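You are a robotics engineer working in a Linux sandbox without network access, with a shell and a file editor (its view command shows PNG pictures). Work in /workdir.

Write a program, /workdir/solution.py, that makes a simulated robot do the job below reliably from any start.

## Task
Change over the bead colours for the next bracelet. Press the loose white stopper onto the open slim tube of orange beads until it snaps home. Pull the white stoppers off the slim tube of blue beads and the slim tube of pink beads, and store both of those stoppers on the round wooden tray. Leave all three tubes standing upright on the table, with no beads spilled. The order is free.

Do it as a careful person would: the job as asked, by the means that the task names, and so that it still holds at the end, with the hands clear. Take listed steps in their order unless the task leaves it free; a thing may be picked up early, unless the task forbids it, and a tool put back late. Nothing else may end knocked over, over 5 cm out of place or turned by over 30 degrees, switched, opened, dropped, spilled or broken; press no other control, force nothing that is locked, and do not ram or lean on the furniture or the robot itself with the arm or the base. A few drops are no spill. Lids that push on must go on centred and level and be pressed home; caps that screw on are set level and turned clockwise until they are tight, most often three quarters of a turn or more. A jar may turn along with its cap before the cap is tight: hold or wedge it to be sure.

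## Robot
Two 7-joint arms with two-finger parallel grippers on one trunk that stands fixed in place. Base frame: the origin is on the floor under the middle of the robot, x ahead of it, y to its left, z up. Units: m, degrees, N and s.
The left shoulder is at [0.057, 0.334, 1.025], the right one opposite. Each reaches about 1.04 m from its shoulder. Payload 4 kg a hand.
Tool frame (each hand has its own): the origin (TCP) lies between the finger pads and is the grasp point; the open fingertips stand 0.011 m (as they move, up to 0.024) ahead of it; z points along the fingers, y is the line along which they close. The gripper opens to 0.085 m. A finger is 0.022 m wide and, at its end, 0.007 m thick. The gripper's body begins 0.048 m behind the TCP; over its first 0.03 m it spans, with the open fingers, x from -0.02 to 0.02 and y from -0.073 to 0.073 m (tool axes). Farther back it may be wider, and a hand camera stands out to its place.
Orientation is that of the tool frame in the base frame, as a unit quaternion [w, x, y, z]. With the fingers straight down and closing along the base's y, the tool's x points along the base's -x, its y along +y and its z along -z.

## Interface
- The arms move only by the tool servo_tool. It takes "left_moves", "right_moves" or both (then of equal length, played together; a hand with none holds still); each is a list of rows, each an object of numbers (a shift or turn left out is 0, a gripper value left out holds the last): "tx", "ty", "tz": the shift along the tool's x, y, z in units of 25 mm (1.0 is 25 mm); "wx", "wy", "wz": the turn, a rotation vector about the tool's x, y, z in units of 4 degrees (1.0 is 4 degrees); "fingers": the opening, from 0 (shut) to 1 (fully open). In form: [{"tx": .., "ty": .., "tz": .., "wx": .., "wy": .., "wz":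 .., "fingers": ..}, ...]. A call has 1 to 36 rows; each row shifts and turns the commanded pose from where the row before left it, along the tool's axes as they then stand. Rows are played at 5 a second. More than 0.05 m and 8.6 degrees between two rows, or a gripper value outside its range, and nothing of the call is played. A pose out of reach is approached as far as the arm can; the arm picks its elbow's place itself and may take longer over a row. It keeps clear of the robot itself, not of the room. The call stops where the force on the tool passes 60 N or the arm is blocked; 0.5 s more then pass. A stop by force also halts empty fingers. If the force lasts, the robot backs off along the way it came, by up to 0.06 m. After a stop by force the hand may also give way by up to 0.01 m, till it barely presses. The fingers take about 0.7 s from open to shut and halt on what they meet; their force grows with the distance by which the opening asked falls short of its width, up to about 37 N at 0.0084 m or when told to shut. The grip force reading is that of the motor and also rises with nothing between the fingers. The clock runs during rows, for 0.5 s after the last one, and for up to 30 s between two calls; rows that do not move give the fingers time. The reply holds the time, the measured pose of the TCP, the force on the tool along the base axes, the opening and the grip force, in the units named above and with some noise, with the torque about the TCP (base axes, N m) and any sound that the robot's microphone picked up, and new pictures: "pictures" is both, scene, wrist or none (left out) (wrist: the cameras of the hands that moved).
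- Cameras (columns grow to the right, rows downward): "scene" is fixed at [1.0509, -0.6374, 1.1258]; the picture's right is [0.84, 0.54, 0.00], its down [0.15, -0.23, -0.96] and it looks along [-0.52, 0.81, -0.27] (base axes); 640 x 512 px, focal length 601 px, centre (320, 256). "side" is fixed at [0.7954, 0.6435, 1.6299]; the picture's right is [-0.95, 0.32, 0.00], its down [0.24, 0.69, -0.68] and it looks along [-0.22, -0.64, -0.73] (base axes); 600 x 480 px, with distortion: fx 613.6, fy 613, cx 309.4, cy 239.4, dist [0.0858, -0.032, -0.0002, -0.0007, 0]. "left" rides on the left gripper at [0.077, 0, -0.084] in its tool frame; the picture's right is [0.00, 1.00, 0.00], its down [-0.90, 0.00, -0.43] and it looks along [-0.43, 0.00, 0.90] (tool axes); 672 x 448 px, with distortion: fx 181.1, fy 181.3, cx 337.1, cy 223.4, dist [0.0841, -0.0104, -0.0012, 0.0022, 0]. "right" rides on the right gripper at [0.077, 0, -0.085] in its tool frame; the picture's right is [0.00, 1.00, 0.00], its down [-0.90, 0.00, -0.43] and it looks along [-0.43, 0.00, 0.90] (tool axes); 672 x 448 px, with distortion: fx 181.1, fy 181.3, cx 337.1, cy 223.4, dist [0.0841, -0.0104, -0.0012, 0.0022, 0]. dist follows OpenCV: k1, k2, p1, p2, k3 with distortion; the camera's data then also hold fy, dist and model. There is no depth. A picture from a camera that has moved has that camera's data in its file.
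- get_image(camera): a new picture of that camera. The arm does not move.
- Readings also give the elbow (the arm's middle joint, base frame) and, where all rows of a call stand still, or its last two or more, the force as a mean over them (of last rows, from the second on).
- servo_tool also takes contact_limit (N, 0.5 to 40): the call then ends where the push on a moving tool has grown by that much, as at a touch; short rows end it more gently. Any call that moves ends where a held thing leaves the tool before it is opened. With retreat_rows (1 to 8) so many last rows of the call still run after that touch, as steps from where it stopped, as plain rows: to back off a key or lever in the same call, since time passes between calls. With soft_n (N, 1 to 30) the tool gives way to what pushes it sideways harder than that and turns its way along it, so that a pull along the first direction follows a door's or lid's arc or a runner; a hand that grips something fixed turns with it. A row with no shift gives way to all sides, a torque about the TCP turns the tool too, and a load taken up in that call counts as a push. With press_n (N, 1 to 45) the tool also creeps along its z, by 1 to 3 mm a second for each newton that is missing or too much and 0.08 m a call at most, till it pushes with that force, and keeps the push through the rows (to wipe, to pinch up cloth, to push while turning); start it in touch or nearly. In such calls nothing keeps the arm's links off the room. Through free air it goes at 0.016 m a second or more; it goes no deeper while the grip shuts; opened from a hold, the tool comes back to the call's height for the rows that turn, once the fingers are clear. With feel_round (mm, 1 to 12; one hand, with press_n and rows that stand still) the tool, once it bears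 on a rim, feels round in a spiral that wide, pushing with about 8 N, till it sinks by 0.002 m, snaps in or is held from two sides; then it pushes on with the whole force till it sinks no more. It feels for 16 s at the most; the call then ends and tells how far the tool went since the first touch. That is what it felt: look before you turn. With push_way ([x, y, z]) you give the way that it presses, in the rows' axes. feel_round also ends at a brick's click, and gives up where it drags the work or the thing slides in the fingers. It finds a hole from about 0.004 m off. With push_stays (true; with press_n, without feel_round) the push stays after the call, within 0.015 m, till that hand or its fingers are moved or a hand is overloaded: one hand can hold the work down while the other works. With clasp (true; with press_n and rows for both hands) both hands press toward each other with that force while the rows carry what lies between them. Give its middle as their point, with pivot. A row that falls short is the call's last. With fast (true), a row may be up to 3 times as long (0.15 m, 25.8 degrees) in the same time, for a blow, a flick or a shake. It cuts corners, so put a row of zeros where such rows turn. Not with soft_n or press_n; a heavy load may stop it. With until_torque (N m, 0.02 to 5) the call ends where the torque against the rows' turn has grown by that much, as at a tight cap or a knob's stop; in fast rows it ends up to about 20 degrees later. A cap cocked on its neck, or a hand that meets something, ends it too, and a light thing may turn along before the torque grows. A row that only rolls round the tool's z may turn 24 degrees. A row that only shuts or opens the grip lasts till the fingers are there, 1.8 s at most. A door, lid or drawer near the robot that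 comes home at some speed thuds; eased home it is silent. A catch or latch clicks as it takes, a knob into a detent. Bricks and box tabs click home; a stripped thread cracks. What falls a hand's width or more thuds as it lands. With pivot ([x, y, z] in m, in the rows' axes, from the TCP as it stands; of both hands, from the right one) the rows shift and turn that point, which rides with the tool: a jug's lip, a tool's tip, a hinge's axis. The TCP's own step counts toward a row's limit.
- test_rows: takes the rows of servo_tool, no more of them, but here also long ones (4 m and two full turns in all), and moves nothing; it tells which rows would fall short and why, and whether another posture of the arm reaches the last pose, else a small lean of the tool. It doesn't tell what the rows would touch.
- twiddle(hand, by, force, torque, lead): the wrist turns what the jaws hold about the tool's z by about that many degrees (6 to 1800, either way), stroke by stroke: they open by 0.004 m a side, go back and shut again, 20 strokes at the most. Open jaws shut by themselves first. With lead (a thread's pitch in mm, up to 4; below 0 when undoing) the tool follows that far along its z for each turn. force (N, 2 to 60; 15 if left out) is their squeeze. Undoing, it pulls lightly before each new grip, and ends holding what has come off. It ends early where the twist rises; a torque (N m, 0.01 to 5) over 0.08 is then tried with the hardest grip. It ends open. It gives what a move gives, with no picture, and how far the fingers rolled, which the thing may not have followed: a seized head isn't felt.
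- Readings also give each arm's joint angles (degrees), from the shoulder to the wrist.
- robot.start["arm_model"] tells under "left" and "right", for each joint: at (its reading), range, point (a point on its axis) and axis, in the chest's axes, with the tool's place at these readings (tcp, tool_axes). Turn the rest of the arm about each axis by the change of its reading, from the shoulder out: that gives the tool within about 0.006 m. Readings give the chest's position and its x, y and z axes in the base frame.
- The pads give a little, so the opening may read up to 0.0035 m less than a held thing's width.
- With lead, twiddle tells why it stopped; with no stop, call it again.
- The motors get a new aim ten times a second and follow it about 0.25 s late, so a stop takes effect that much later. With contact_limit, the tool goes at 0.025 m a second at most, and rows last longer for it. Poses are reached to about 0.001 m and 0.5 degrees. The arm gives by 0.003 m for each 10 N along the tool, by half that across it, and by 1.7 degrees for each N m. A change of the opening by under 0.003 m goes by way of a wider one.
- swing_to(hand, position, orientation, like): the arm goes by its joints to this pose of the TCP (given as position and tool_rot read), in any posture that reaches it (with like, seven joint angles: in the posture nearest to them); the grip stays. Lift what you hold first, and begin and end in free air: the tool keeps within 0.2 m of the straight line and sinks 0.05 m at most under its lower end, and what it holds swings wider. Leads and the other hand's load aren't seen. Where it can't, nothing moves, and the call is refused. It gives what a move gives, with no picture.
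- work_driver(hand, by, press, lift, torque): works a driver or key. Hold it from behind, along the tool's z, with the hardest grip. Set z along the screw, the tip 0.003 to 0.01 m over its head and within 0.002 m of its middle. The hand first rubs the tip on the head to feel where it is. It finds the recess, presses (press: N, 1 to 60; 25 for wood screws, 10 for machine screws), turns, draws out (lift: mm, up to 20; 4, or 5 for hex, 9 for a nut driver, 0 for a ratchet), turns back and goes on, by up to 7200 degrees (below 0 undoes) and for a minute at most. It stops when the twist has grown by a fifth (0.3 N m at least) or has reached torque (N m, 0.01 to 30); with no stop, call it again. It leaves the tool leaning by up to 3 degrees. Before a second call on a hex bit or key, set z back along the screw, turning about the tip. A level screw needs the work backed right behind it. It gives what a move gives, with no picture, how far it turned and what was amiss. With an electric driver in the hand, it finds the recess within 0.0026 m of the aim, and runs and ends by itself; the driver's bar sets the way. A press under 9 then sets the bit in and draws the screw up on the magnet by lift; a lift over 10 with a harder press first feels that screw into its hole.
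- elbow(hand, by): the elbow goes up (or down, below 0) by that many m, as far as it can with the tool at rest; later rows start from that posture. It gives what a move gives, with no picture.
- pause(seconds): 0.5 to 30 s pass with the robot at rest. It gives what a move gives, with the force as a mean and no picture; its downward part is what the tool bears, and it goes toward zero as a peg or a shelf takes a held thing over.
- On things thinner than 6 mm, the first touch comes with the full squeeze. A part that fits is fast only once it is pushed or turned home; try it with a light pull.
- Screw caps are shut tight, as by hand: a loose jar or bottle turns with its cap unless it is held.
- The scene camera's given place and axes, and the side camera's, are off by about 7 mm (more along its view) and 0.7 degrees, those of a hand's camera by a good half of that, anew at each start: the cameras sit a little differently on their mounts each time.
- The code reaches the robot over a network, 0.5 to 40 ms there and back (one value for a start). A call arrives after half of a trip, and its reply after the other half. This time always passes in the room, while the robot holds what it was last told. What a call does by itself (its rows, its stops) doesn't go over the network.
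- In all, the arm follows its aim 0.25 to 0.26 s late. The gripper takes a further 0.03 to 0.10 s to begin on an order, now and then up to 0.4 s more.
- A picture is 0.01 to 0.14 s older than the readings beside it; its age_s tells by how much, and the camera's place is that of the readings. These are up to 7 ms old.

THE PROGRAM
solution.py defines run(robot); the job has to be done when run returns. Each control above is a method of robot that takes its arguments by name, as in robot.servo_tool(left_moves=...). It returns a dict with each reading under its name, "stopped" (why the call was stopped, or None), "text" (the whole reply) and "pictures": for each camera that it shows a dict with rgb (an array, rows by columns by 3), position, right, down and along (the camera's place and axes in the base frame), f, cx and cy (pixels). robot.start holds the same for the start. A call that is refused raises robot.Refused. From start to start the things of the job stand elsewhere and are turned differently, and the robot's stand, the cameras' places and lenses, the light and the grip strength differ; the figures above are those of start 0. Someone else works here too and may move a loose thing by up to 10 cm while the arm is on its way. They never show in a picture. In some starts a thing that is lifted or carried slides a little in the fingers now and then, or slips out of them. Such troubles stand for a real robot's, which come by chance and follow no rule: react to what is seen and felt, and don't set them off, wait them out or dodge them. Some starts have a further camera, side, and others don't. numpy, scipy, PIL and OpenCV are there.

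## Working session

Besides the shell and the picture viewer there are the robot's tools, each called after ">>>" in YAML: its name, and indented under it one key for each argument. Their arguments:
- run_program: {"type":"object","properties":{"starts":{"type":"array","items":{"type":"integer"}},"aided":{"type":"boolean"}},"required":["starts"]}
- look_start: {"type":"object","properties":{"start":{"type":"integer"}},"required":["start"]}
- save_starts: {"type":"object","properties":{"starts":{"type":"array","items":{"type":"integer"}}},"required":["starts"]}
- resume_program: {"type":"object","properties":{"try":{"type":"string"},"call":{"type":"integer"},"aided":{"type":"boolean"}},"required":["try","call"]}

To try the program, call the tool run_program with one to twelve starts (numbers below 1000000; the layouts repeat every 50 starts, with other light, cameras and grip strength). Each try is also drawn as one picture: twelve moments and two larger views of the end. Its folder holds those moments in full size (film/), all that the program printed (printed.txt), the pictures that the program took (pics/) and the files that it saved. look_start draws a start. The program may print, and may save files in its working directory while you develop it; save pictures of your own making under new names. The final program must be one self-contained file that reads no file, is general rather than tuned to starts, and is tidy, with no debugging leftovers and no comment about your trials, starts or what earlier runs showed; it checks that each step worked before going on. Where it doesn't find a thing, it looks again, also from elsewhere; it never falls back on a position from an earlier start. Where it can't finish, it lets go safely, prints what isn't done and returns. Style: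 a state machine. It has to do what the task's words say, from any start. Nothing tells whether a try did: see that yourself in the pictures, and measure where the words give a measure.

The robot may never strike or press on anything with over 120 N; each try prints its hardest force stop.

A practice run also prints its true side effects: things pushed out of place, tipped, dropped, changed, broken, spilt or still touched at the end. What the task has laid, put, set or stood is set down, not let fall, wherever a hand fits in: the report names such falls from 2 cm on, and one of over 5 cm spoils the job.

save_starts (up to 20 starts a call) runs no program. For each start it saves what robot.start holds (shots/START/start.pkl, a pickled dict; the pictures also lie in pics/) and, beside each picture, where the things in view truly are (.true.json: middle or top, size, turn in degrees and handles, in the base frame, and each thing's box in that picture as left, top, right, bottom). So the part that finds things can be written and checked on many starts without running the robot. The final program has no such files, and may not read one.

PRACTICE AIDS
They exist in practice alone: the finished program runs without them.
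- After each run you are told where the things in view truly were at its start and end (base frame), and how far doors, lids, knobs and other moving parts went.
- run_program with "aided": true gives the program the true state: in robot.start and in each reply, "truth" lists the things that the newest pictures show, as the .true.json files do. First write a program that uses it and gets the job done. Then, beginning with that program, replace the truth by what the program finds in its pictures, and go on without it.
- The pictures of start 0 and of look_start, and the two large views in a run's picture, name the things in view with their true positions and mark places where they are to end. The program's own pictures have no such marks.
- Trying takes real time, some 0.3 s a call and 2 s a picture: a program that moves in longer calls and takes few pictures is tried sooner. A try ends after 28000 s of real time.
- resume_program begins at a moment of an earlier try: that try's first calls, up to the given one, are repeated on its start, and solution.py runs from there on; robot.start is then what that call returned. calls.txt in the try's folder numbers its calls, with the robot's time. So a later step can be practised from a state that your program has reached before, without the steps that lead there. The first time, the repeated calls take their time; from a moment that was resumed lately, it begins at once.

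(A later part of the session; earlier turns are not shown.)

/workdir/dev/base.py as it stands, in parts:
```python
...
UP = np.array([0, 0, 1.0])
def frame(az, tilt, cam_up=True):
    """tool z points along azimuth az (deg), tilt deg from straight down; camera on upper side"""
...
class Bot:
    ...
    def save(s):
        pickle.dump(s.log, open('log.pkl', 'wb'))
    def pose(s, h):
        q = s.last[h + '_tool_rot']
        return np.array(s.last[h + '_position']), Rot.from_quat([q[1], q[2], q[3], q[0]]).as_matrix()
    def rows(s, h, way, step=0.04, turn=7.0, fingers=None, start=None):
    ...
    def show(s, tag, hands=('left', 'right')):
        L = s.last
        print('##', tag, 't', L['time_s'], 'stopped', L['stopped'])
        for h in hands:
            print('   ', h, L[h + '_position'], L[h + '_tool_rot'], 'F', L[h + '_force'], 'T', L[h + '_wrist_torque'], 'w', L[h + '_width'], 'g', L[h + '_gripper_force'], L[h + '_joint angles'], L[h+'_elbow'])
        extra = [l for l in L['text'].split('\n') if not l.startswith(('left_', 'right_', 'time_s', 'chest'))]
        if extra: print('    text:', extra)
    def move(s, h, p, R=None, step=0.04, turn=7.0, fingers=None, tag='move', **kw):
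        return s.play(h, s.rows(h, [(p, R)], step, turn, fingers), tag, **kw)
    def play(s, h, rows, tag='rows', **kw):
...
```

View /workdir/dev/m1.png

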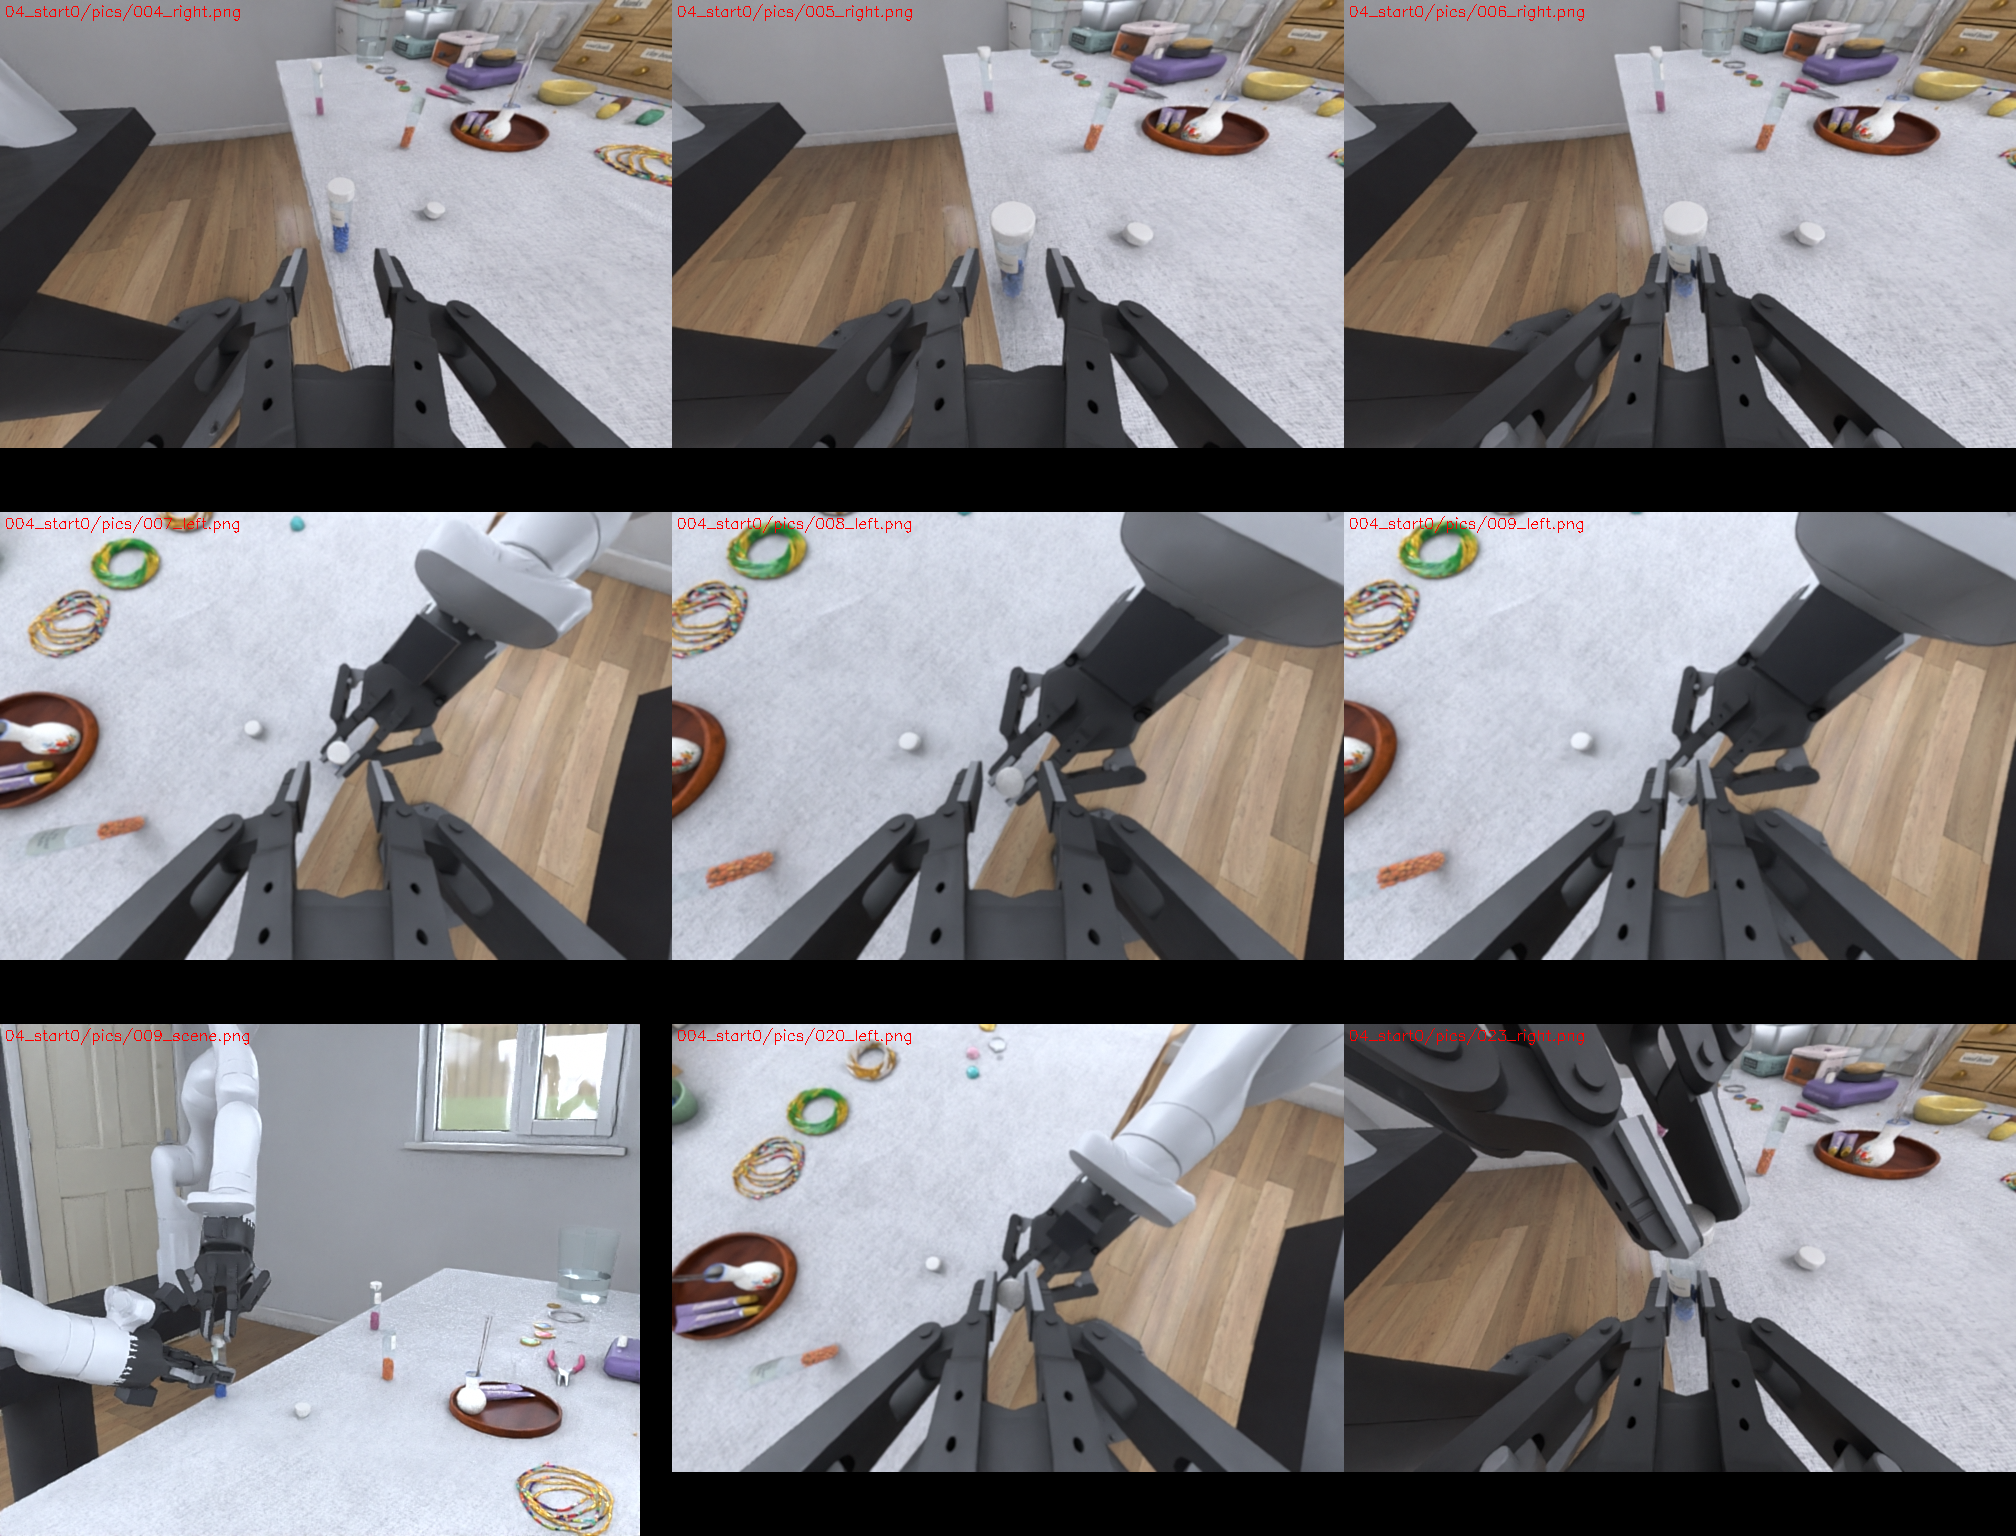

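```bash
cd /workdir; python3 - <<'E'
import re
s=open('dev/base.py').read()
s=s.replace("""        print('##', tag, 't', L['time_s'], 'stopped', L['stopped'])
        for h in hands:
            print('   ', h, L[h + '_position'], L[h + '_tool_rot'], 'F', L[h + '_force'], 'T', L[h + '_wrist_torque'], 'w', L[h + '_width'], 'g', L[h + '_gripper_force'], L[h + '_joint angles'], L[h+'_elbow'])
        extra = [l for l in L['text'].split('\\n') if not l.startswith(('left_', 'right_', 'time_s', 'chest'))]
        if extra: print('    text:', extra)""","""        extra = [l for l in L['text'].split('\\n') if not l.startswith(('left', 'right', 'time_s', 'chest'))]
        for h in hands:
            print(tag, L['time_s'], h[0], L[h + '_position'], 'F', L[h + '_force'], 'w', L[h + '_width'], L['stopped'] or '', extra or '')""")
open('dev/base.py','w').write(s)
E
cat > dev/e3.py <<'E'
def truth(b, near):
    print('      truth', [(t['name'][-4:], t['centre'], t['tilt']) for t in b.last.get('truth', []) if t['name'] in ('seed bead tube', 'bead tube stopper') and np.linalg.norm(np.array(t['centre'][:2]) - near[:2]) < 0.05])
def goto(b, h, p, R):
    for i in range(4):
        b.move(h, p, R, step=0.01, tag='goto')
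        if np.linalg.norm((b.pose(h)[0] - p)[:2]) < 0.0003: break
def run(robot):
    b = Bot(robot)
    try:
        T = np.array([0.548, -0.088, 0.76]); Rt = frame(-60, 40)
        C = np.array([0.5445, -0.0816, 0.8649])
        down = [float(v) for v in Rt.T @ -UP]
        for off in ([0, 0], [0.0007, 0], [0, -0.001], [-0.0013, 0]):
            print('=== plain', off)
            goto(b, 'left', C + [off[0], off[1], 0.0075], Rt)
            for i in range(7):
                b.play('left', b.rows('left', [(b.pose('left')[0] - [0, 0, 0.003], None)]) + [{}, {}], 'push')
                if 'heard' in b.last['text']: break
            truth(b, T)
            b.move('left', b.pose('left')[0] + [0, 0, 0.022], None, step=0.004, tag='up')
        for off in ([0.002, 0], [-0.002, 0.002], [0, 0]):
            print('=== feel', off)
            goto(b, 'left', C + [off[0], off[1], 0.0075], Rt)
            b.play('left', [{}] * 3, 'feel', press_n=20, feel_round=4, push_way=down); b.show('holder', ['right'])
            truth(b, T)
            b.move('left', b.pose('left')[0] + [0, 0, 0.022], None, step=0.004, tag='up')
    finally:
        b.save()
E
cat dev/base.py dev/e3.py > solution.py
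```

```text
(no output)
```

>>> resume_program:
  try: "004_start0"
  call: 20
  aided: true

```text
start 0: the program ran to its end; ended at 93 s after 49 calls; force stops 0; side effects: bead tube is still touched; bead tube/cap is still touched; picture: runs/005_start0/film.png
truly, at the start (base frame, m): seed bead tube middle [0.714, 0.086, 0.8], turned 108.0 degrees; seed bead tube middle [0.548, -0.088, 0.8], turned -64.0 degrees; round wooden tray middle [0.884, 0.081, 0.766], turned -150.0 degrees; seed bead tube middle [0.598, 0.269, 0.8], turned 83.0 degrees; bead tube stopper middle [0.598, 0.269, 0.842], turned 83.0 degrees; bead tube stopper middle [0.548, -0.088, 0.842], turned -64.0 degrees; bead tube stopper middle [0.67, -0.07, 0.767], turned -90.0 degrees; resin pendant middle [0.853, 0.356, 0.763], turned -60.0 degrees; resin pendant middle [0.853, 0.449, 0.763], turned -110.0 degrees; resin pendant middle [0.865, 0.402, 0.763], turned -85.0 degrees; tool drawer middle [0.739, 0.37, 0.641], slid to 0.0 (shut 0.0, open 0.32)
truly, at the end (base frame, m): seed bead tube middle [0.714, 0.086, 0.8], turned 108.0 degrees; seed bead tube middle [0.548, -0.087, 0.8], turned -65.0 degrees; round wooden tray middle [0.884, 0.081, 0.766], turned -150.0 degrees; seed bead tube middle [0.598, 0.269, 0.8], turned 83.0 degrees; bead tube stopper middle [0.549, -0.087, 0.864], turned -65.0 degrees; bead tube stopper middle [0.67, -0.07, 0.767], turned -90.0 degrees; small flowered vase middle [0.849, 0.053, 0.789], turned -150.0 degrees; glue tube cap middle [0.828, 0.091, 0.77], turned -48.0 degrees; long beading needle middle [0.851, 0.064, 0.826], turned -153.0 degrees; long beading needle middle [0.852, 0.064, 0.826], turned -153.0 degrees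; long beading needle middle [0.852, 0.063, 0.827], turned -152.0 degrees; long beading needle middle [0.855, 0.062, 0.827], turned -153.0 degrees; glue tube cap middle [0.845, 0.085, 0.77], turned -48.0 degrees; bead tube stopper middle [0.598, 0.269, 0.842], turned 83.0 degrees; small glue tube middle [0.857, 0.116, 0.771], turned -48.0 degrees; small glue tube middle [0.873, 0.11, 0.769], turned -48.0 degrees
truly, parts that move: tool drawer slides from 0 (shut) to 320 (open) mm: 0 at the start, 0 to 0 on the way, 0 at the end
truth [('tube', [0.548, -0.087, 0.8], 0), ('pper', [0.548, -0.088, 0.842], 0)]
up 74.5 l [0.5439, -0.0811, 0.8866] F [-0.3, -0.1, 0.8] w 0.0203  ['heard: pop']
=== feel [-0.002, 0.002]
goto 75.4 l [0.5427, -0.0783, 0.872] F [0.3, 0.7, 0.1] w 0.0203  
goto 76.1 l [0.5415, -0.0804, 0.873] F [0.2, 0.3, 0.3] w 0.0203  
goto 76.8 l [0.5427, -0.0801, 0.8723] F [-0.2, -0.1, -0.1] w 0.0203  
goto 77.7 l [0.5432, -0.0794, 0.8719] F [0.0, -0.1, -0.3] w 0.0203  
feel 80.5 l [0.5437, -0.0804, 0.8647] F [2.0, -0.7, 0.7] w 0.0203 stopped in row 3 (left hand): it sank and bears again, or is held from two sides; the commanded pose is now the measured one ['the left tool went since the first touch: [0.0001, -0.0005, -0.0045]', 'heard: snap', 'stopped in row 3 (left hand): it sank and bears again, or is held from two sides; the commanded pose is now the measured one']
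holder 80.5 r [0.5451, -0.0965, 0.8019] F [-0.8, 0.5, 0.7] w 0.0188 stopped in row 3 (left hand): it sank and bears again, or is held from two sides; the commanded pose is now the measured one ['the left tool went since the first touch: [0.0001, -0.0005, -0.0045]', 'heard: snap', 'stopped in row 3 (left hand): it sank and bears again, or is held from two sides; the commanded pose is now the measured one']
      truth [('tube', [0.548, -0.087, 0.8], 0), ('pper', [0.548, -0.087, 0.842], 0)]
up 82.2 l [0.5438, -0.0808, 0.8866] F [0.4, 0.5, -0.1] w 0.0203  ['heard: pop']
=== feel [0, 0]
goto 83.2 l [0.5445, -0.0816, 0.8723] F [-0.2, 0.5, -0.2] w 0.0203  
feel 91.0 l [0.5442, -0.0799, 0.865] F [-0.6, 0.6, 2.3] w 0.0203 stopped in row 3 (left hand): it sank and bears again, or is held from two sides; the commanded pose is now the measured one ['the left tool went since the first touch: [-0.0003, 0.0014, -0.001]', 'heard: snap', 'stopped in row 3 (left hand): it sank and bears again, or is held from two sides; the commanded pose is now the measured one']
holder 91.0 r [0.545, -0.0966, 0.8017] F [-0.3, 0.9, 0.4] w 0.0188 stopped in row 3 (left hand): it sank and bears again, or is held from two sides; the commanded pose is now the measured one ['the left tool went since the first touch: [-0.0003, 0.0014, -0.001]', 'heard: snap', 'stopped in row 3 (left hand): it sank and bears again, or is held from two sides; the commanded pose is now the measured one']
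      truth [('tube', [0.548, -0.087, 0.8], 1), ('pper', [0.548, -0.087, 0.842], 1)]
up 92.7 l [0.5453, -0.0797, 0.8867] F [-0.6, 0.7, -0.7] w 0.0203  ['heard: pop']
```

```bash
cd /workdir; cut -c1-170 runs/005_start0/printed.txt | head -75
```

```text
=== plain [0, 0]
goto 30.9 l [0.544, -0.0817, 0.8725] F [0.4, -0.4, -0.8] w 0.0203  
goto 31.6 l [0.5454, -0.0806, 0.8711] F [0.6, 0.1, -0.1] w 0.0203  
goto 32.3 l [0.544, -0.0827, 0.8727] F [0.9, -0.6, -0.2] w 0.0203  
goto 33.0 l [0.5442, -0.0813, 0.8726] F [-0.4, 0.0, 0.0] w 0.0203  
push 34.1 l [0.5441, -0.0815, 0.8692] F [0.2, 0.3, 0.1] w 0.0203  
push 35.2 l [0.5444, -0.0816, 0.8664] F [0.1, -0.8, -0.1] w 0.0203  
push 36.3 l [0.5445, -0.0819, 0.866] F [0.1, 0.8, 4.0] w 0.0203  
push 37.5 l [0.5448, -0.0821, 0.8659] F [-2.8, 1.3, 8.0] w 0.0203  
push 38.6 l [0.5447, -0.082, 0.8646] F [-1.8, 4.6, 11.5] w 0.0203  ['heard: snap']
      truth [('tube', [0.548, -0.088, 0.8], 0), ('pper', [0.549, -0.089, 0.842], 1)]
up 40.3 l [0.5441, -0.0822, 0.8795] F [0.3, 0.3, -0.5] w 0.0203  ['heard: pop']
=== plain [0.0007, 0]
goto 41.0 l [0.545, -0.0818, 0.8719] F [-0.6, -0.1, -0.2] w 0.0203  
push 42.1 l [0.5457, -0.0814, 0.8688] F [-1.5, -0.7, -0.1] w 0.0203  
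push 43.2 l [0.5453, -0.0813, 0.8669] F [-0.8, 0.5, -0.3] w 0.0203  
push 44.3 l [0.5454, -0.0815, 0.8661] F [-0.6, 0.7, 4.3] w 0.0203  
push 45.4 l [0.5457, -0.0818, 0.8659] F [-2.4, 1.2, 8.2] w 0.0203  
push 46.5 l [0.5451, -0.0818, 0.8647] F [-3.6, 2.1, 11.5] w 0.0203  ['heard: snap']
      truth [('tube', [0.549, -0.088, 0.8], 0), ('pper', [0.549, -0.088, 0.842], 0)]
up 48.3 l [0.5464, -0.0813, 0.88] F [0.0, -0.7, 1.3] w 0.0203  ['heard: pop']
=== plain [0, -0.001]
goto 49.0 l [0.5434, -0.0822, 0.8718] F [0.2, -0.1, 0.1] w 0.0203  
goto 49.7 l [0.5447, -0.0829, 0.8728] F [0.2, 0.9, 0.7] w 0.0203  
goto 50.4 l [0.5451, -0.0829, 0.8717] F [0.4, 0.9, 0.1] w 0.0203  
goto 51.1 l [0.5444, -0.082, 0.8731] F [0.1, -0.5, 0.0] w 0.0203  
push 52.2 l [0.5438, -0.0826, 0.87] F [0.9, -0.7, 0.3] w 0.0203  
push 53.3 l [0.5443, -0.0827, 0.8697] F [0.7, -0.6, 3.8] w 0.0203  
push 54.4 l [0.5449, -0.0827, 0.8692] F [-0.6, 1.2, 6.8] w 0.0203  
push 55.5 l [0.5446, -0.0814, 0.8652] F [-0.8, 0.7, 6.8] w 0.0203  ['heard: snap']
      truth [('tube', [0.548, -0.088, 0.8], 0), ('pper', [0.548, -0.088, 0.842], 0)]
up 57.3 l [0.5445, -0.0831, 0.884] F [1.1, 0.3, -0.3] w 0.0203  ['heard: pop']
=== plain [-0.0013, 0]
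goto 58.2 l [0.5426, -0.0817, 0.8714] F [0.5, -0.4, 0.0] w 0.0203  
goto 58.9 l [0.5437, -0.0812, 0.8722] F [-0.8, -0.8, -0.1] w 0.0203  
goto 59.6 l [0.5437, -0.0826, 0.8733] F [1.1, 0.2, -0.1] w 0.0203  
goto 60.3 l [0.5427, -0.0808, 0.8724] F [0.3, 0.2, -0.3] w 0.0203  
push 61.4 l [0.5429, -0.0803, 0.8698] F [-0.5, -0.3, 3.6] w 0.0203  
push 62.5 l [0.543, -0.0806, 0.8696] F [-0.6, 0.8, 7.0] w 0.0203  
push 63.6 l [0.5435, -0.081, 0.8648] F [1.8, 1.0, 3.1] w 0.0203  ['heard: snap']
      truth [('tube', [0.547, -0.087, 0.8], 0), ('pper', [0.547, -0.087, 0.842], 0)]
up 65.4 l [0.5426, -0.0813, 0.8847] F [0.1, -0.6, 0.4] w 0.0203  ['heard: pop']
=== feel [0.002, 0]
goto 66.3 l [0.5464, -0.0811, 0.8721] F [-0.4, -0.1, 0.1] w 0.0203  
goto 67.0 l [0.5464, -0.0812, 0.8726] F [0.1, 0.1, -0.2] w 0.0203  
goto 67.7 l [0.5468, -0.0823, 0.8721] F [0.2, 0.5, -0.7] w 0.0203  
goto 68.4 l [0.5465, -0.0806, 0.873] F [0.9, -1.1, -0.3] w 0.0203  
feel 72.8 l [0.5437, -0.0806, 0.8648] F [0.1, 0.3, 1.7] w 0.0203 stopped in row 3 (left hand): it sank and bears again, or is held from two sides; the commanded pose is n
holder 72.8 r [0.5454, -0.097, 0.8019] F [-1.1, 0.8, 0.7] w 0.0188 stopped in row 3 (left hand): it sank and bears again, or is held from two sides; the commanded pose is
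      truth [('tube', [0.548, -0.087, 0.8], 0), ('pper', [0.548, -0.088, 0.842], 0)]
up 74.5 l [0.5439, -0.0811, 0.8866] F [-0.3, -0.1, 0.8] w 0.0203  ['heard: pop']
=== feel [-0.002, 0.002]
goto 75.4 l [0.5427, -0.0783, 0.872] F [0.3, 0.7, 0.1] w 0.0203  
goto 76.1 l [0.5415, -0.0804, 0.873] F [0.2, 0.3, 0.3] w 0.0203  
goto 76.8 l [0.5427, -0.0801, 0.8723] F [-0.2, -0.1, -0.1] w 0.0203  
goto 77.7 l [0.5432, -0.0794, 0.8719] F [0.0, -0.1, -0.3] w 0.0203  
feel 80.5 l [0.5437, -0.0804, 0.8647] F [2.0, -0.7, 0.7] w 0.0203 stopped in row 3 (left hand): it sank and bears again, or is held from two sides; the commanded pose is 
holder 80.5 r [0.5451, -0.0965, 0.8019] F [-0.8, 0.5, 0.7] w 0.0188 stopped in row 3 (left hand): it sank and bears again, or is held from two sides; the commanded pose i
      truth [('tube', [0.548, -0.087, 0.8], 0), ('pper', [0.548, -0.087, 0.842], 0)]
up 82.2 l [0.5438, -0.0808, 0.8866] F [0.4, 0.5, -0.1] w 0.0203  ['heard: pop']
=== feel [0, 0]
goto 83.2 l [0.5445, -0.0816, 0.8723] F [-0.2, 0.5, -0.2] w 0.0203  
feel 91.0 l [0.5442, -0.0799, 0.865] F [-0.6, 0.6, 2.3] w 0.0203 stopped in row 3 (left hand): it sank and bears again, or is held from two sides; the commanded pose is n
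holder 91.0 r [0.545, -0.0966, 0.8017] F [-0.3, 0.9, 0.4] w 0.0188 stopped in row 3 (left hand): it sank and bears again, or is held from two sides; the commanded pose is
      truth [('tube', [0.548, -0.087, 0.8], 1), ('pper', [0.548, -0.087, 0.842], 1)]
up 92.7 l [0.5453, -0.0797, 0.8867] F [-0.6, 0.7, -0.7] w 0.0203  ['heard: pop']
```

```bash
cd /workdir; cat > dev/study.py <<'E'
import json, math, time, numpy as np
UP=np.array([0,0,1.]); TZ=0.76
def frame(az, tilt):
    a, t = math.radians(az), math.radians(tilt)
    u = np.array([math.cos(a), math.sin(a), 0])
    z = u * math.sin(t) - UP * math.cos(t); x = u * math.cos(t) + UP * math.sin(t)
    return np.column_stack([x, np.cross(z, x), z])
SH={'left':np.array([0.057,0.334,1.025]),'right':np.array([0.06,-0.335,1.025])}
def boxes(w):
    h=w/2
    B=[(-.011,.011,h+.008,-.014,.024),(-.014,.014,h+.016,-.025,.018),(-.02,.02,min(.073,h+.04),-.04,-.012),(-.02,.02,min(.074,h+.056),-.095,-.04),
       (-.053,-.03,.02,-.12,-.07),(.06,.097,.014,-.112,-.076),(.035,.07,.007,-.125,-.095),(.03,.077,.047,-.162,-.128)]
    lo=np.array([[b[0],-b[2],b[3]] for b in B]); hi=np.array([[b[1],b[2],b[4]] for b in B]); return lo,hi
def seg(P,a,b):
    d=b-a; t=np.clip((P-a)@d/(d@d),0,1); return np.linalg.norm(P-a-t[:,None]*d,axis=1)
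def sdf(P,hand,p,R,w):
    lo,hi=boxes(w); Q=((P-p)@R)[:,None]
    d=np.maximum(lo-Q,Q-hi); D=(np.linalg.norm(np.maximum(d,0),axis=2)+np.minimum(d.max(2),0)).min(1)
    z=R[:,2]
    D=np.minimum(D,seg(P,p-.125*z,p-.26*z)-.039)
    D=np.minimum(D,seg(P,p-.28*z,p-.31*z)-.05)
    if hand: D=np.minimum(D,seg(P,p-.31*z,SH[hand])-.048)
    return D
def pts(p,R,w):
    lo,hi=boxes(w); g=np.array([[i,j,k] for i in(0,.5,1) for j in (0,.5,1) for k in (0,.5,1)])
    Q=(lo[:,None]+g*(hi-lo)[:,None]).reshape(-1,3); r=np.zeros(len(Q))
    c=np.array([[0,0,-z] for z in np.arange(.125,.32,.03)]); 
    return p+np.vstack([Q,c])@R.T, np.r_[r,np.full(len(c),.042)]
def reach(hand,p,R): return 0.7351-np.linalg.norm(p-.3095*R[:,2]-SH[hand])
def tube(xy): return [[xy[0],xy[1],TZ+h,.011] for h in np.linspace(.01,.08,6)]
def vase(tr,cone):
    v=np.array(tr[:2])+[-.035,-.028]; o=[[*v,.782,.019],[*v,.806,.012]]
    for z in np.arange(.82,.89,.012):
        if cone: o.append([*v,z,.005+(z-.80)*.33]) if z<.86 else o.extend([[v[0]+(z-.80)*.33*math.cos(a),v[1]+(z-.80)*.33*math.sin(a),z,.006] for a in np.arange(0,6.28,.52)])
        else: o.append([tr[0]-.032+(z-.826)*.1,tr[1]-.017+(z-.826)*.31,z,.005])
    return o
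def trayobs(tr):
    o=[[tr[0]+.068*math.cos(a),tr[1]+.068*math.sin(a),.769,.003] for a in np.arange(0,6.28,.12)]
    for a,b in (((-.058,.008),(.004,.062)),((-.041,.002),(.02,.056))):
        for t in np.linspace(0,1,9): o.append([tr[0]+a[0]+(b[0]-a[0])*t,tr[1]+a[1]+(b[1]-a[1])*t,.770,.009])
    return o
def clear(O,hand,p,R,w): return (sdf(O[:,:3],hand,p,R,w)-O[:,3]).min()
def hold_pose(xy,az,t):
    R=frame(az,t); return np.array([*xy,TZ+.038])-R[:,2]*.010,R
def top_pose(xy,z,az,t):
    R=frame(az,t); return np.array([*xy,z])-R@[-.011,0,.0235],R
HH={}
def hh(da,th,tt):
    k=(da,th,tt)
    if k not in HH:
        a=hold_pose((0,0),0,th); b=top_pose((0,0),TZ+.079,da,tt)
        P,r=pts(*a,.02); d1=(sdf(P,None,*b,.038)-r).min(); P,r=pts(*b,.038); d2=(sdf(P,None,*a,.02)-r).min(); HH[k]=min(d1,d2)
    return HH[k]
def plan(xy,O,tops=('left','right')):
    best=(-1,None)
    for top in tops:
        hold='left' if top=='right' else 'right'
        def cands(hand,f,tilts,w):
            out=[]
            for az in range(-130,131,10):
                for t in tilts:
                    p,R=f(az,t); m=reach(hand,p,R)
                    if m<.008: continue
                    c=min(clear(O,hand,p-R[:,2]*s,R,w) for s in (0,.025,.05))
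                    if c>0: out.append((az,t,c,m))
            return out
        A=cands(hold,lambda az,t:hold_pose(xy,az,t),(60,65,70),.045); B=cands(top,lambda az,t:top_pose(xy,TZ+.079,az,t),(35,45,55),.038)
        for a in A:
            for b in B:
                da=(a[0]-b[0])*(1 if hold=='right' else -1)
                if not 40<=da<=200: continue
                s=min(a[2],b[2],hh(da,a[1],b[1])*1.0,.04)+.001*min(a[3],b[3],.05)
                if s>best[0]: best=(s,top,a,b,hh(da,a[1],b[1]))
    return best
if __name__=='__main__':
    for th in (60,65,70):
        for tt in (35,45,55): print(th,tt,[round(hh(da,th,tt)*1000) for da in range(50,190,10)])
    for tr in [(.884,.081),(.884,.031),(.884,-.019),(.834,-.019),(.784,.081),(.784,-.019)]:
        for cone in (1,0):
            V=np.array(vase(tr,cone)); T=np.array(trayobs(tr))
            for hand in SH:
                res=[]
                for dx in np.arange(-.05,.051,.01):
                    for dy in np.arange(-.05,.051,.01):
                        xy=np.array(tr)+[dx,dy]
                        if math.hypot(dx,dy)>.05 or (np.linalg.norm(T[:,:2]-xy,axis=1)-T[:,3]).min()<.016 or np.linalg.norm(V[0,:2]-xy)<.035: continue
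                        for az in range(-90,91,10):
                            for t in (35,45,55):
                                p,R=top_pose(xy,.7675,az,t)
                                if reach(hand,p,R)<.008: continue
                                if clear(T,hand,p,R,.03)<.002: continue
                                res.append((round(min(clear(V,hand,p+UP*s,R,.03) for s in (0,.03,.06,.09))*1000),round(dx,2),round(dy,2),az,t))
                res.sort(reverse=True)
                pair=next(((a,b) for b in res for a in res if a[0]>=b[0] and math.hypot(a[1]-b[1],a[2]-b[2])>.032),None) if res else None
                print(tr,cone,hand,[tuple(map(float,r)) for r in pair or res[:1]])
    L=json.load(open('dev/layouts.json'))
    for s,l in L.items():
        row=[]
        for c in 'obp':
            O=np.array(sum([tube(v) for k,v in l['tubes'].items() if k!=c],[])+vase(l['tray'],1)+trayobs(l['tray']))
            row.append('%s L%3d R%3d'%(c,plan(l['tubes'][c],O,('left',))[0]*1000,plan(l['tubes'][c],O,('right',))[0]*1000))
        print(s,row)
E
time python3 dev/study.py
```

```text
60 35 [-19, -18, -11, -7, -11, -5, 2, 3, 5, 6, 8, 10, 13, 15]
60 45 [-18, -15, -8, -8, -3, 0, 2, 3, 5, 6, 8, 10, 13, 15]
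60 55 [-22, -15, -7, -5, -3, 0, 1, 3, 5, 6, 8, 10, 13, 15]
65 35 [-19, -17, -16, -13, -6, -5, 1, 7, 8, 9, 11, 13, 15, 17]
65 45 [-18, -11, -11, -10, -6, 1, 6, 7, 8, 9, 11, 13, 15, 17]
65 55 [-16, -8, -8, -3, 2, 4, 5, 6, 8, 9, 11, 13, 15, 17]
70 35 [-19, -18, -12, -12, -5, -1, 3, 10, 11, 12, 13, 15, 17, 19]
70 45 [-18, -16, -10, -4, -1, 2, 9, 10, 11, 12, 13, 15, 17, 20]
70 55 [-15, -13, -7, -2, 1, 8, 9, 10, 11, 12, 14, 15, 17, 20]
(0.884, 0.081) 1 left [(-5.0, 0.02, 0.02, -50.0, 45.0), (-18.0, 0.0, -0.01, -60.0, 45.0)]
(0.884, 0.081) 1 right [(-23.0, 0.0, -0.03, 60.0, 55.0), (-35.0, 0.04, 0.0, 30.0, 55.0)]
(0.884, 0.081) 0 left [(-6.0, 0.01, 0.01, -60.0, 45.0), (-13.0, 0.04, -0.01, -50.0, 55.0)]
(0.884, 0.081) 0 right [(-16.0, 0.03, -0.01, 50.0, 55.0), (-19.0, 0.0, -0.03, 60.0, 55.0)]
(0.884, 0.031) 1 left [(-5.0, 0.02, 0.02, -50.0, 45.0), (-18.0, 0.0, -0.01, -60.0, 45.0)]
(0.884, 0.031) 1 right [(-23.0, 0.0, -0.03, 60.0, 55.0), (-34.0, 0.04, 0.01, 30.0, 45.0)]
(0.884, 0.031) 0 left [(-9.0, 0.02, 0.02, -50.0, 45.0), (-13.0, 0.04, -0.01, -50.0, 55.0)]
(0.884, 0.031) 0 right [(-16.0, 0.0, -0.03, 10.0, 35.0), (-16.0, 0.03, -0.01, 50.0, 55.0)]
(0.884, -0.019) 1 left [(-20.0, 0.0, -0.02, -60.0, 55.0), (-20.0, 0.03, 0.0, -40.0, 55.0)]
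(0.884, -0.019) 1 right [(-23.0, 0.0, -0.03, 60.0, 55.0), (-28.0, 0.03, -0.01, 20.0, 35.0)]
(0.884, -0.019) 0 left [(-9.0, 0.02, 0.02, -50.0, 45.0), (-13.0, 0.04, -0.01, -50.0, 55.0)]
(0.884, -0.019) 0 right [(-16.0, 0.0, -0.03, 10.0, 35.0), (-16.0, 0.03, -0.01, 50.0, 55.0)]
(0.834, -0.019) 1 left [(-17.0, 0.0, -0.01, -70.0, 45.0), (-17.0, 0.03, 0.01, -50.0, 35.0)]
(0.834, -0.019) 1 right [(-20.0, 0.01, -0.03, 70.0, 55.0), (-22.0, 0.04, -0.01, 20.0, 35.0)]
(0.834, -0.019) 0 left [(-12.0, 0.0, -0.01, -70.0, 45.0), (-12.0, 0.03, 0.01, -40.0, 45.0)]
(0.834, -0.019) 0 right [(-10.0, 0.01, -0.03, 70.0, 55.0), (-12.0, 0.04, 0.01, 30.0, 35.0)]
(0.784, 0.081) 1 left [(-5.0, 0.02, 0.02, -50.0, 45.0), (-10.0, 0.03, -0.02, -80.0, 55.0)]
(0.784, 0.081) 1 right [(-17.0, 0.01, -0.03, 80.0, 55.0), (-22.0, 0.04, -0.01, 20.0, 35.0)]
(0.784, 0.081) 0 left [(-6.0, 0.01, 0.01, -60.0, 45.0), (-8.0, 0.03, -0.02, -80.0, 55.0)]
(0.784, 0.081) 0 right [(-5.0, 0.01, -0.03, 80.0, 55.0), (-12.0, 0.04, 0.01, 30.0, 35.0)]
(0.784, -0.019) 1 left [(-5.0, 0.02, 0.02, -50.0, 45.0), (-10.0, 0.03, -0.02, -80.0, 55.0)]
(0.784, -0.019) 1 right [(-17.0, 0.01, -0.03, 80.0, 55.0), (-22.0, 0.04, -0.01, 20.0, 35.0)]
(0.784, -0.019) 0 left [(-6.0, 0.01, 0.01, -60.0, 45.0), (-8.0, 0.03, -0.02, -80.0, 55.0)]
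(0.784, -0.019) 0 right [(-5.0, 0.01, -0.03, 80.0, 55.0), (-10.0, 0.03, 0.0, 80.0, 45.0)]
0 ['o L 19 R 19', 'b L 19 R 19', 'p L 19 R 19']
1 ['o L 19 R 11', 'b L 10 R 19', 'p L 14 R 13']
2 ['o L 19 R 19', 'b L 19 R 19', 'p L 19 R 19']
3 ['o L  7 R -2', 'b L 19 R 19', 'p L 19 R 16']
4 ['o L 16 R 12', 'b L 19 R 19', 'p L 14 R 13']
5 ['o L 13 R 16', 'b L 19 R 19', 'p L 19 R 19']
6 ['o L 19 R 19', 'b L  2 R 19', 'p L 19 R 16']
7 ['o L 13 R  9', 'b L 19 R 19', 'p L 19 R 19']
8 ['o L 13 R 13', 'b L 19 R 15', 'p L 19 R 17']
9 ['o L 19 R 19', 'b L 19 R 19', 'p L 19 R 19']
10 ['o L  9 R  7', 'b L 19 R 19', 'p L 19 R 19']
11 ['o L 19 R 16', 'b L 16 R 11', 'p L 19 R 19']
12 ['o L 19 R 19', 'b L 19 R 19', 'p L -2 R 16']
13 ['o L 19 R 19', 'b L  8 R  9', 'p L 19 R 16']
14 ['o L 19 R 19', 'b L 19 R 19', 'p L 15 R 16']
15 ['o L 19 R 19', 'b L 19 R  9', 'p L 11 R 19']
16 ['o L  9 R 10', 'b L 19 R 19', 'p L 14 R 16']
17 ['o L 12 R -5', 'b L 19 R 19', 'p L 19 R 19']
18 ['o L 19 R 19', 'b L 19 R 19', 'p L 19 R 19']
19 ['o L 19 R 14', 'b L  9 R 19', 'p L 13 R 14']
20 ['o L 19 R 19', 'b L 19 R 19', 'p L 19 R 19']
21 ['o L 12 R 10', 'b L 19 R 19', 'p L 16 R 19']
22 ['o L 19 R 19', 'b L 19 R 17', 'p L 19 R 16']
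23 ['o L  9 R 11', 'b L 19 R 19', 'p L 19 R 14']
24 ['o L 13 R 12', 'b L 14 R 19', 'p L 16 R 13']
25 ['o L 19 R  0', 'b L 13 R 11', 'p L 10 R 19']
26 ['o L  1 R -7', 'b L 19 R 19', 'p L 19 R 19']
27 ['o L 19 R 19', 'b L 19 R 19', 'p L 19 R 19']
28 ['o L 19 R 19', 'b L 19 R 19', 'p L 16 R 14']
29 ['o L 19 R 16', 'b L 19 R 19', 'p L 19 R 19']
30 ['o L 19 R 19', 'b L  6 R  2', 'p L 15 R 19']
31 ['o L 11 R 13', 'b L  2 R -6', 'p L 13 R 12']
32 ['o L 19 R 19', 'b L 19 R 19', 'p L 19 R 16']
33 ['o L 19 R 19', 'b L 19 R 19', 'p L 19 R 19']
34 ['o L 17 R 13', 'b L 15 R 19', 'p L 19 R 11']
35 ['o L 19 R 19', 'b L 19 R 19', 'p L 16 R 19']
36 ['o L 11 R 10', 'b L 14 R 14', 'p L 19 R 19']
37 ['o L 19 R 19', 'b L 19 R 19', 'p L 13 R 13']
38 ['o L 19 R 19', 'b L 19 R 13', 'p L 15 R 19']
39 ['o L 19 R 19', 'b L-1000 R 19', 'p L  6 R 13']
real	0m19.722s
user	0m19.602s
sys	0m0.036s
```

```bash
cd /workdir; python3 - <<'E'
s=open('dev/study.py').read()
a=s.index('def boxes'); b=s.index('def reach')
s=s[:a]+'''def tip(w): return math.sqrt(.0575**2-(w/2-.0057)**2)-.033
def boxes(w):
    h=w/2; t=tip(w)
    B=[(-.017,.017,max(.066,h+.031),-.095,t-.04),(-.011,.011,h+.0075,t-.0375,t),(-.008,.008,h+.014,t-.045,t-.005),
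       (-.053,-.03,.02,-.12,-.07),(.06,.097,.014,-.112,-.076),(.035,.07,.007,-.125,-.095),(.03,.077,.047,-.162,-.128)]
    lo=np.array([[b[0],-b[2],b[3]] for b in B]); hi=np.array([[b[1],b[2],b[4]] for b in B]); return lo,hi
def seg(P,a,b):
    d=b-a; t=np.clip((P-a)@d/(d@d),0,1); return np.linalg.norm(P-a-t[:,None]*d,axis=1)
def slant(w):
    a=np.array([w/2+.03,tip(w)-.046]); b=np.array([.066,-.064]); d=b-a; n=np.array([-d[1],d[0]]); return a,n/np.linalg.norm(n)
def sdf(P,hand,p,R,w):
    lo,hi=boxes(w); Q=((P-p)@R)[:,None]
    d=np.maximum(lo-Q,Q-hi); D=(np.linalg.norm(np.maximum(d,0),axis=2)+np.minimum(d.max(2),0))
    if w<.06:
        a,n=slant(w); D[:,0]=np.maximum(D[:,0],(abs(Q[:,0,1])-a[0])*n[0]+(Q[:,0,2]-a[1])*n[1])
    D=D.min(1)
    z=R[:,2]
    D=np.minimum(D,seg(P,p-.125*z,p-.26*z)-.039)
    D=np.minimum(D,seg(P,p-.28*z,p-.31*z)-.05)
    if hand: D=np.minimum(D,seg(P,p-.31*z,SH[hand])-.048)
    return D
def pts(p,R,w):
    lo,hi=boxes(w); g=np.array([[i,j,k] for i in(0,.5,1) for j in (0,.5,1) for k in (0,.5,1)])
    Q=(lo[1:,None]+g*(hi-lo)[1:,None]).reshape(-1,3)
    a,n=slant(w); E=np.array([[x,sy*(a[0]+(.066-a[0])*f),a[1]+(-.064-a[1])*f] for x in(-.015,.015) for sy in(-1,1) for f in (0,.33,.66,1)]+[[x,y,-.085] for x in(-.015,.015) for y in (-.06,.06)])
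    Q=np.vstack([Q,E]); r=np.zeros(len(Q))
    c=np.array([[0,0,-z] for z in np.arange(.125,.32,.03)]); 
    return p+np.vstack([Q,c])@R.T, np.r_[r,np.full(len(c),.042)]
'''+s[b:]
s=s.replace("np.array([*xy,TZ+.038])-R[:,2]*.010","np.array([*xy,TZ+.035])-R[:,2]*.013")
s=s.replace("""for t in (35,45,55):
                                p,R=top_pose(xy,.7675,az,t)""","""for t in (35,45,55,62):
                                p,R=top_pose(xy,.768,az,t)""")
s=s.replace("min(clear(V,hand,p+UP*s,R,.03) for s in (0,.03,.06,.09))","max(min(clear(V,hand,p+d*s,R,.028) for s in (0,.02,.04,.06,.09,.12)) for d in (UP,-R[:,2],(UP-R[:,2])/1.8))")
s=s.replace("clear(T,hand,p,R,.03)<.002","clear(T,hand,p,R,.028)<.003").replace("range(-90,91,10)","range(-90,91,5)")
open('dev/study.py','w').write(s)
E
time python3 dev/study.py
```

```text
60 35 [-17, -15, -12, -8, -3, 0, 5, 10, 11, 13, 15, 17, 20, 23]
60 45 [-14, -16, -12, -6, -1, 5, 9, 10, 11, 13, 15, 17, 20, 23]
60 55 [-11, -5, -2, 2, 7, 8, 9, 10, 11, 13, 15, 17, 20, 23]
65 35 [-16, -14, -15, -9, -2, 5, 11, 14, 15, 16, 18, 20, 22, 25]
65 45 [-14, -13, -9, 0, 4, 11, 13, 14, 15, 16, 18, 20, 22, 26]
65 55 [-15, -12, -4, 3, 9, 12, 13, 14, 15, 16, 18, 20, 22, 26]
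70 35 [-15, -15, -9, -4, 1, 7, 12, 17, 18, 19, 20, 22, 25, 28]
70 45 [-15, -14, -8, -1, 5, 12, 16, 17, 18, 19, 20, 22, 25, 28]
70 55 [-12, -7, 0, 8, 13, 16, 16, 17, 18, 19, 20, 22, 25, 28]
(0.884, 0.081) 1 left [(17.0, 0.02, 0.02, -55.0, 55.0), (5.0, 0.04, -0.01, -55.0, 62.0)]
(0.884, 0.081) 1 right [(-10.0, 0.0, -0.04, 65.0, 62.0), (-18.0, 0.03, -0.02, 50.0, 62.0)]
(0.884, 0.081) 0 left [(19.0, 0.02, 0.02, -55.0, 55.0), (6.0, 0.04, -0.01, -55.0, 62.0)]
(0.884, 0.081) 0 right [(-9.0, 0.01, -0.03, 60.0, 62.0), (-16.0, 0.03, 0.0, 25.0, 55.0)]
(0.884, 0.031) 1 left [(17.0, 0.02, 0.02, -55.0, 55.0), (5.0, 0.04, -0.01, -55.0, 62.0)]
(0.884, 0.031) 1 right [(-10.0, 0.0, -0.04, 65.0, 62.0), (-16.0, 0.03, -0.01, 60.0, 62.0)]
(0.884, 0.031) 0 left [(19.0, 0.02, 0.02, -55.0, 55.0), (6.0, 0.04, -0.01, -55.0, 62.0)]
(0.884, 0.031) 0 right [(-10.0, 0.0, -0.04, 65.0, 62.0), (-15.0, 0.03, -0.02, 45.0, 45.0)]
(0.884, -0.019) 1 left [(17.0, 0.02, 0.02, -55.0, 55.0), (5.0, 0.04, -0.01, -55.0, 62.0)]
(0.884, -0.019) 1 right [(-5.0, 0.01, -0.03, 65.0, 62.0), (-14.0, 0.03, 0.02, -15.0, 55.0)]
(0.884, -0.019) 0 left [(19.0, 0.02, 0.02, -55.0, 55.0), (6.0, 0.04, -0.01, -55.0, 62.0)]
(0.884, -0.019) 0 right [(-5.0, 0.01, -0.03, 65.0, 62.0), (-9.0, 0.03, 0.02, -15.0, 55.0)]
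(0.834, -0.019) 1 left [(17.0, 0.02, 0.02, -55.0, 55.0), (13.0, 0.04, -0.01, -65.0, 62.0)]
(0.834, -0.019) 1 right [(2.0, 0.02, -0.03, 75.0, 62.0), (-6.0, 0.03, 0.02, -25.0, 55.0)]
(0.834, -0.019) 0 left [(19.0, 0.02, 0.02, -55.0, 55.0), (12.0, 0.04, -0.01, -65.0, 62.0)]
(0.834, -0.019) 0 right [(3.0, 0.02, -0.03, 75.0, 62.0), (-4.0, 0.03, 0.02, -25.0, 55.0)]
(0.784, 0.081) 1 left [(23.0, 0.02, 0.02, -70.0, 45.0), (13.0, 0.04, -0.01, -65.0, 62.0)]
(0.784, 0.081) 1 right [(0.0, 0.01, -0.04, 85.0, 62.0), (-1.0, 0.03, -0.01, 80.0, 62.0)]
(0.784, 0.081) 0 left [(34.0, 0.03, 0.02, -80.0, 55.0), (15.0, 0.03, -0.02, -80.0, 62.0)]
(0.784, 0.081) 0 right [(2.0, 0.03, -0.01, 80.0, 62.0), (0.0, 0.01, -0.04, 85.0, 62.0)]
(0.784, -0.019) 1 left [(23.0, 0.02, 0.02, -70.0, 45.0), (13.0, 0.04, -0.01, -65.0, 62.0)]
(0.784, -0.019) 1 right [(0.0, 0.01, -0.04, 85.0, 62.0), (-1.0, 0.03, -0.01, 80.0, 62.0)]
(0.784, -0.019) 0 left [(34.0, 0.03, 0.02, -80.0, 55.0), (15.0, 0.03, -0.02, -80.0, 62.0)]
(0.784, -0.019) 0 right [(8.0, 0.03, -0.02, 80.0, 62.0), (1.0, 0.03, 0.02, -30.0, 55.0)]
0 ['o L 28 R 28', 'b L 28 R 28', 'p L 28 R 28']
1 ['o L 28 R 17', 'b L 17 R 28', 'p L 22 R 20']
2 ['o L 28 R 27', 'b L 28 R 28', 'p L 28 R 28']
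3 ['o L 15 R  7', 'b L 28 R 28', 'p L 27 R 25']
4 ['o L 25 R 18', 'b L 28 R 28', 'p L 20 R 20']
5 ['o L 20 R 25', 'b L 28 R 28', 'p L 28 R 28']
6 ['o L 28 R 28', 'b L 10 R 27', 'p L 28 R 25']
7 ['o L 19 R 17', 'b L 28 R 28', 'p L 28 R 28']
8 ['o L 20 R 20', 'b L 28 R 18', 'p L 27 R 25']
9 ['o L 28 R 28', 'b L 28 R 28', 'p L 28 R 28']
10 ['o L 16 R 15', 'b L 28 R 28', 'p L 27 R 28']
11 ['o L 28 R 25', 'b L 25 R 14', 'p L 28 R 28']
12 ['o L 28 R 28', 'b L 28 R 27', 'p L  7 R 25']
13 ['o L 28 R 28', 'b L 15 R 16', 'p L 28 R 25']
14 ['o L 28 R 28', 'b L 28 R 28', 'p L 22 R 25']
15 ['o L 28 R 28', 'b L 28 R 16', 'p L 17 R 28']
16 ['o L 17 R 17', 'b L 28 R 28', 'p L 21 R 25']
17 ['o L 18 R  3', 'b L 28 R 25', 'p L 28 R 28']
18 ['o L 28 R 28', 'b L 28 R 28', 'p L 28 R 28']
19 ['o L 28 R 22', 'b L 17 R 28', 'p L 20 R 22']
20 ['o L 28 R 28', 'b L 28 R 28', 'p L 28 R 28']
21 ['o L 19 R 17', 'b L 28 R 28', 'p L 25 R 28']
22 ['o L 28 R 28', 'b L 28 R 25', 'p L 25 R 25']
23 ['o L 16 R 16', 'b L 28 R 28', 'p L 28 R 22']
24 ['o L 20 R 19', 'b L 22 R 28', 'p L 22 R 20']
25 ['o L 27 R  7', 'b L 20 R 18', 'p L 16 R 27']
26 ['o L  4 R  0', 'b L 28 R 28', 'p L 28 R 28']
27 ['o L 28 R 28', 'b L 28 R 28', 'p L 28 R 28']
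28 ['o L 28 R 28', 'b L 28 R 28', 'p L 25 R 22']
29 ['o L 25 R 22', 'b L 28 R 28', 'p L 28 R 28']
30 ['o L 28 R 28', 'b L 15 R  9', 'p L 23 R 28']
31 ['o L 17 R 20', 'b L  6 R  7', 'p L 20 R 20']
32 ['o L 28 R 28', 'b L 27 R 28', 'p L 28 R 25']
33 ['o L 28 R 28', 'b L 28 R 28', 'p L 28 R 28']
34 ['o L 25 R 18', 'b L 22 R 28', 'p L 28 R 19']
35 ['o L 28 R 28', 'b L 28 R 28', 'p L 25 R 28']
36 ['o L 17 R 16', 'b L 22 R 22', 'p L 28 R 28']
37 ['o L 28 R 28', 'b L 28 R 28', 'p L 19 R 20']
38 ['o L 28 R 28', 'b L 28 R 20', 'p L 22 R 28']
39 ['o L 28 R 28', 'b L  3 R 27', 'p L 20 R 20']
real	1m8.226s
user	1m7.861s
sys	0m0.047s
```

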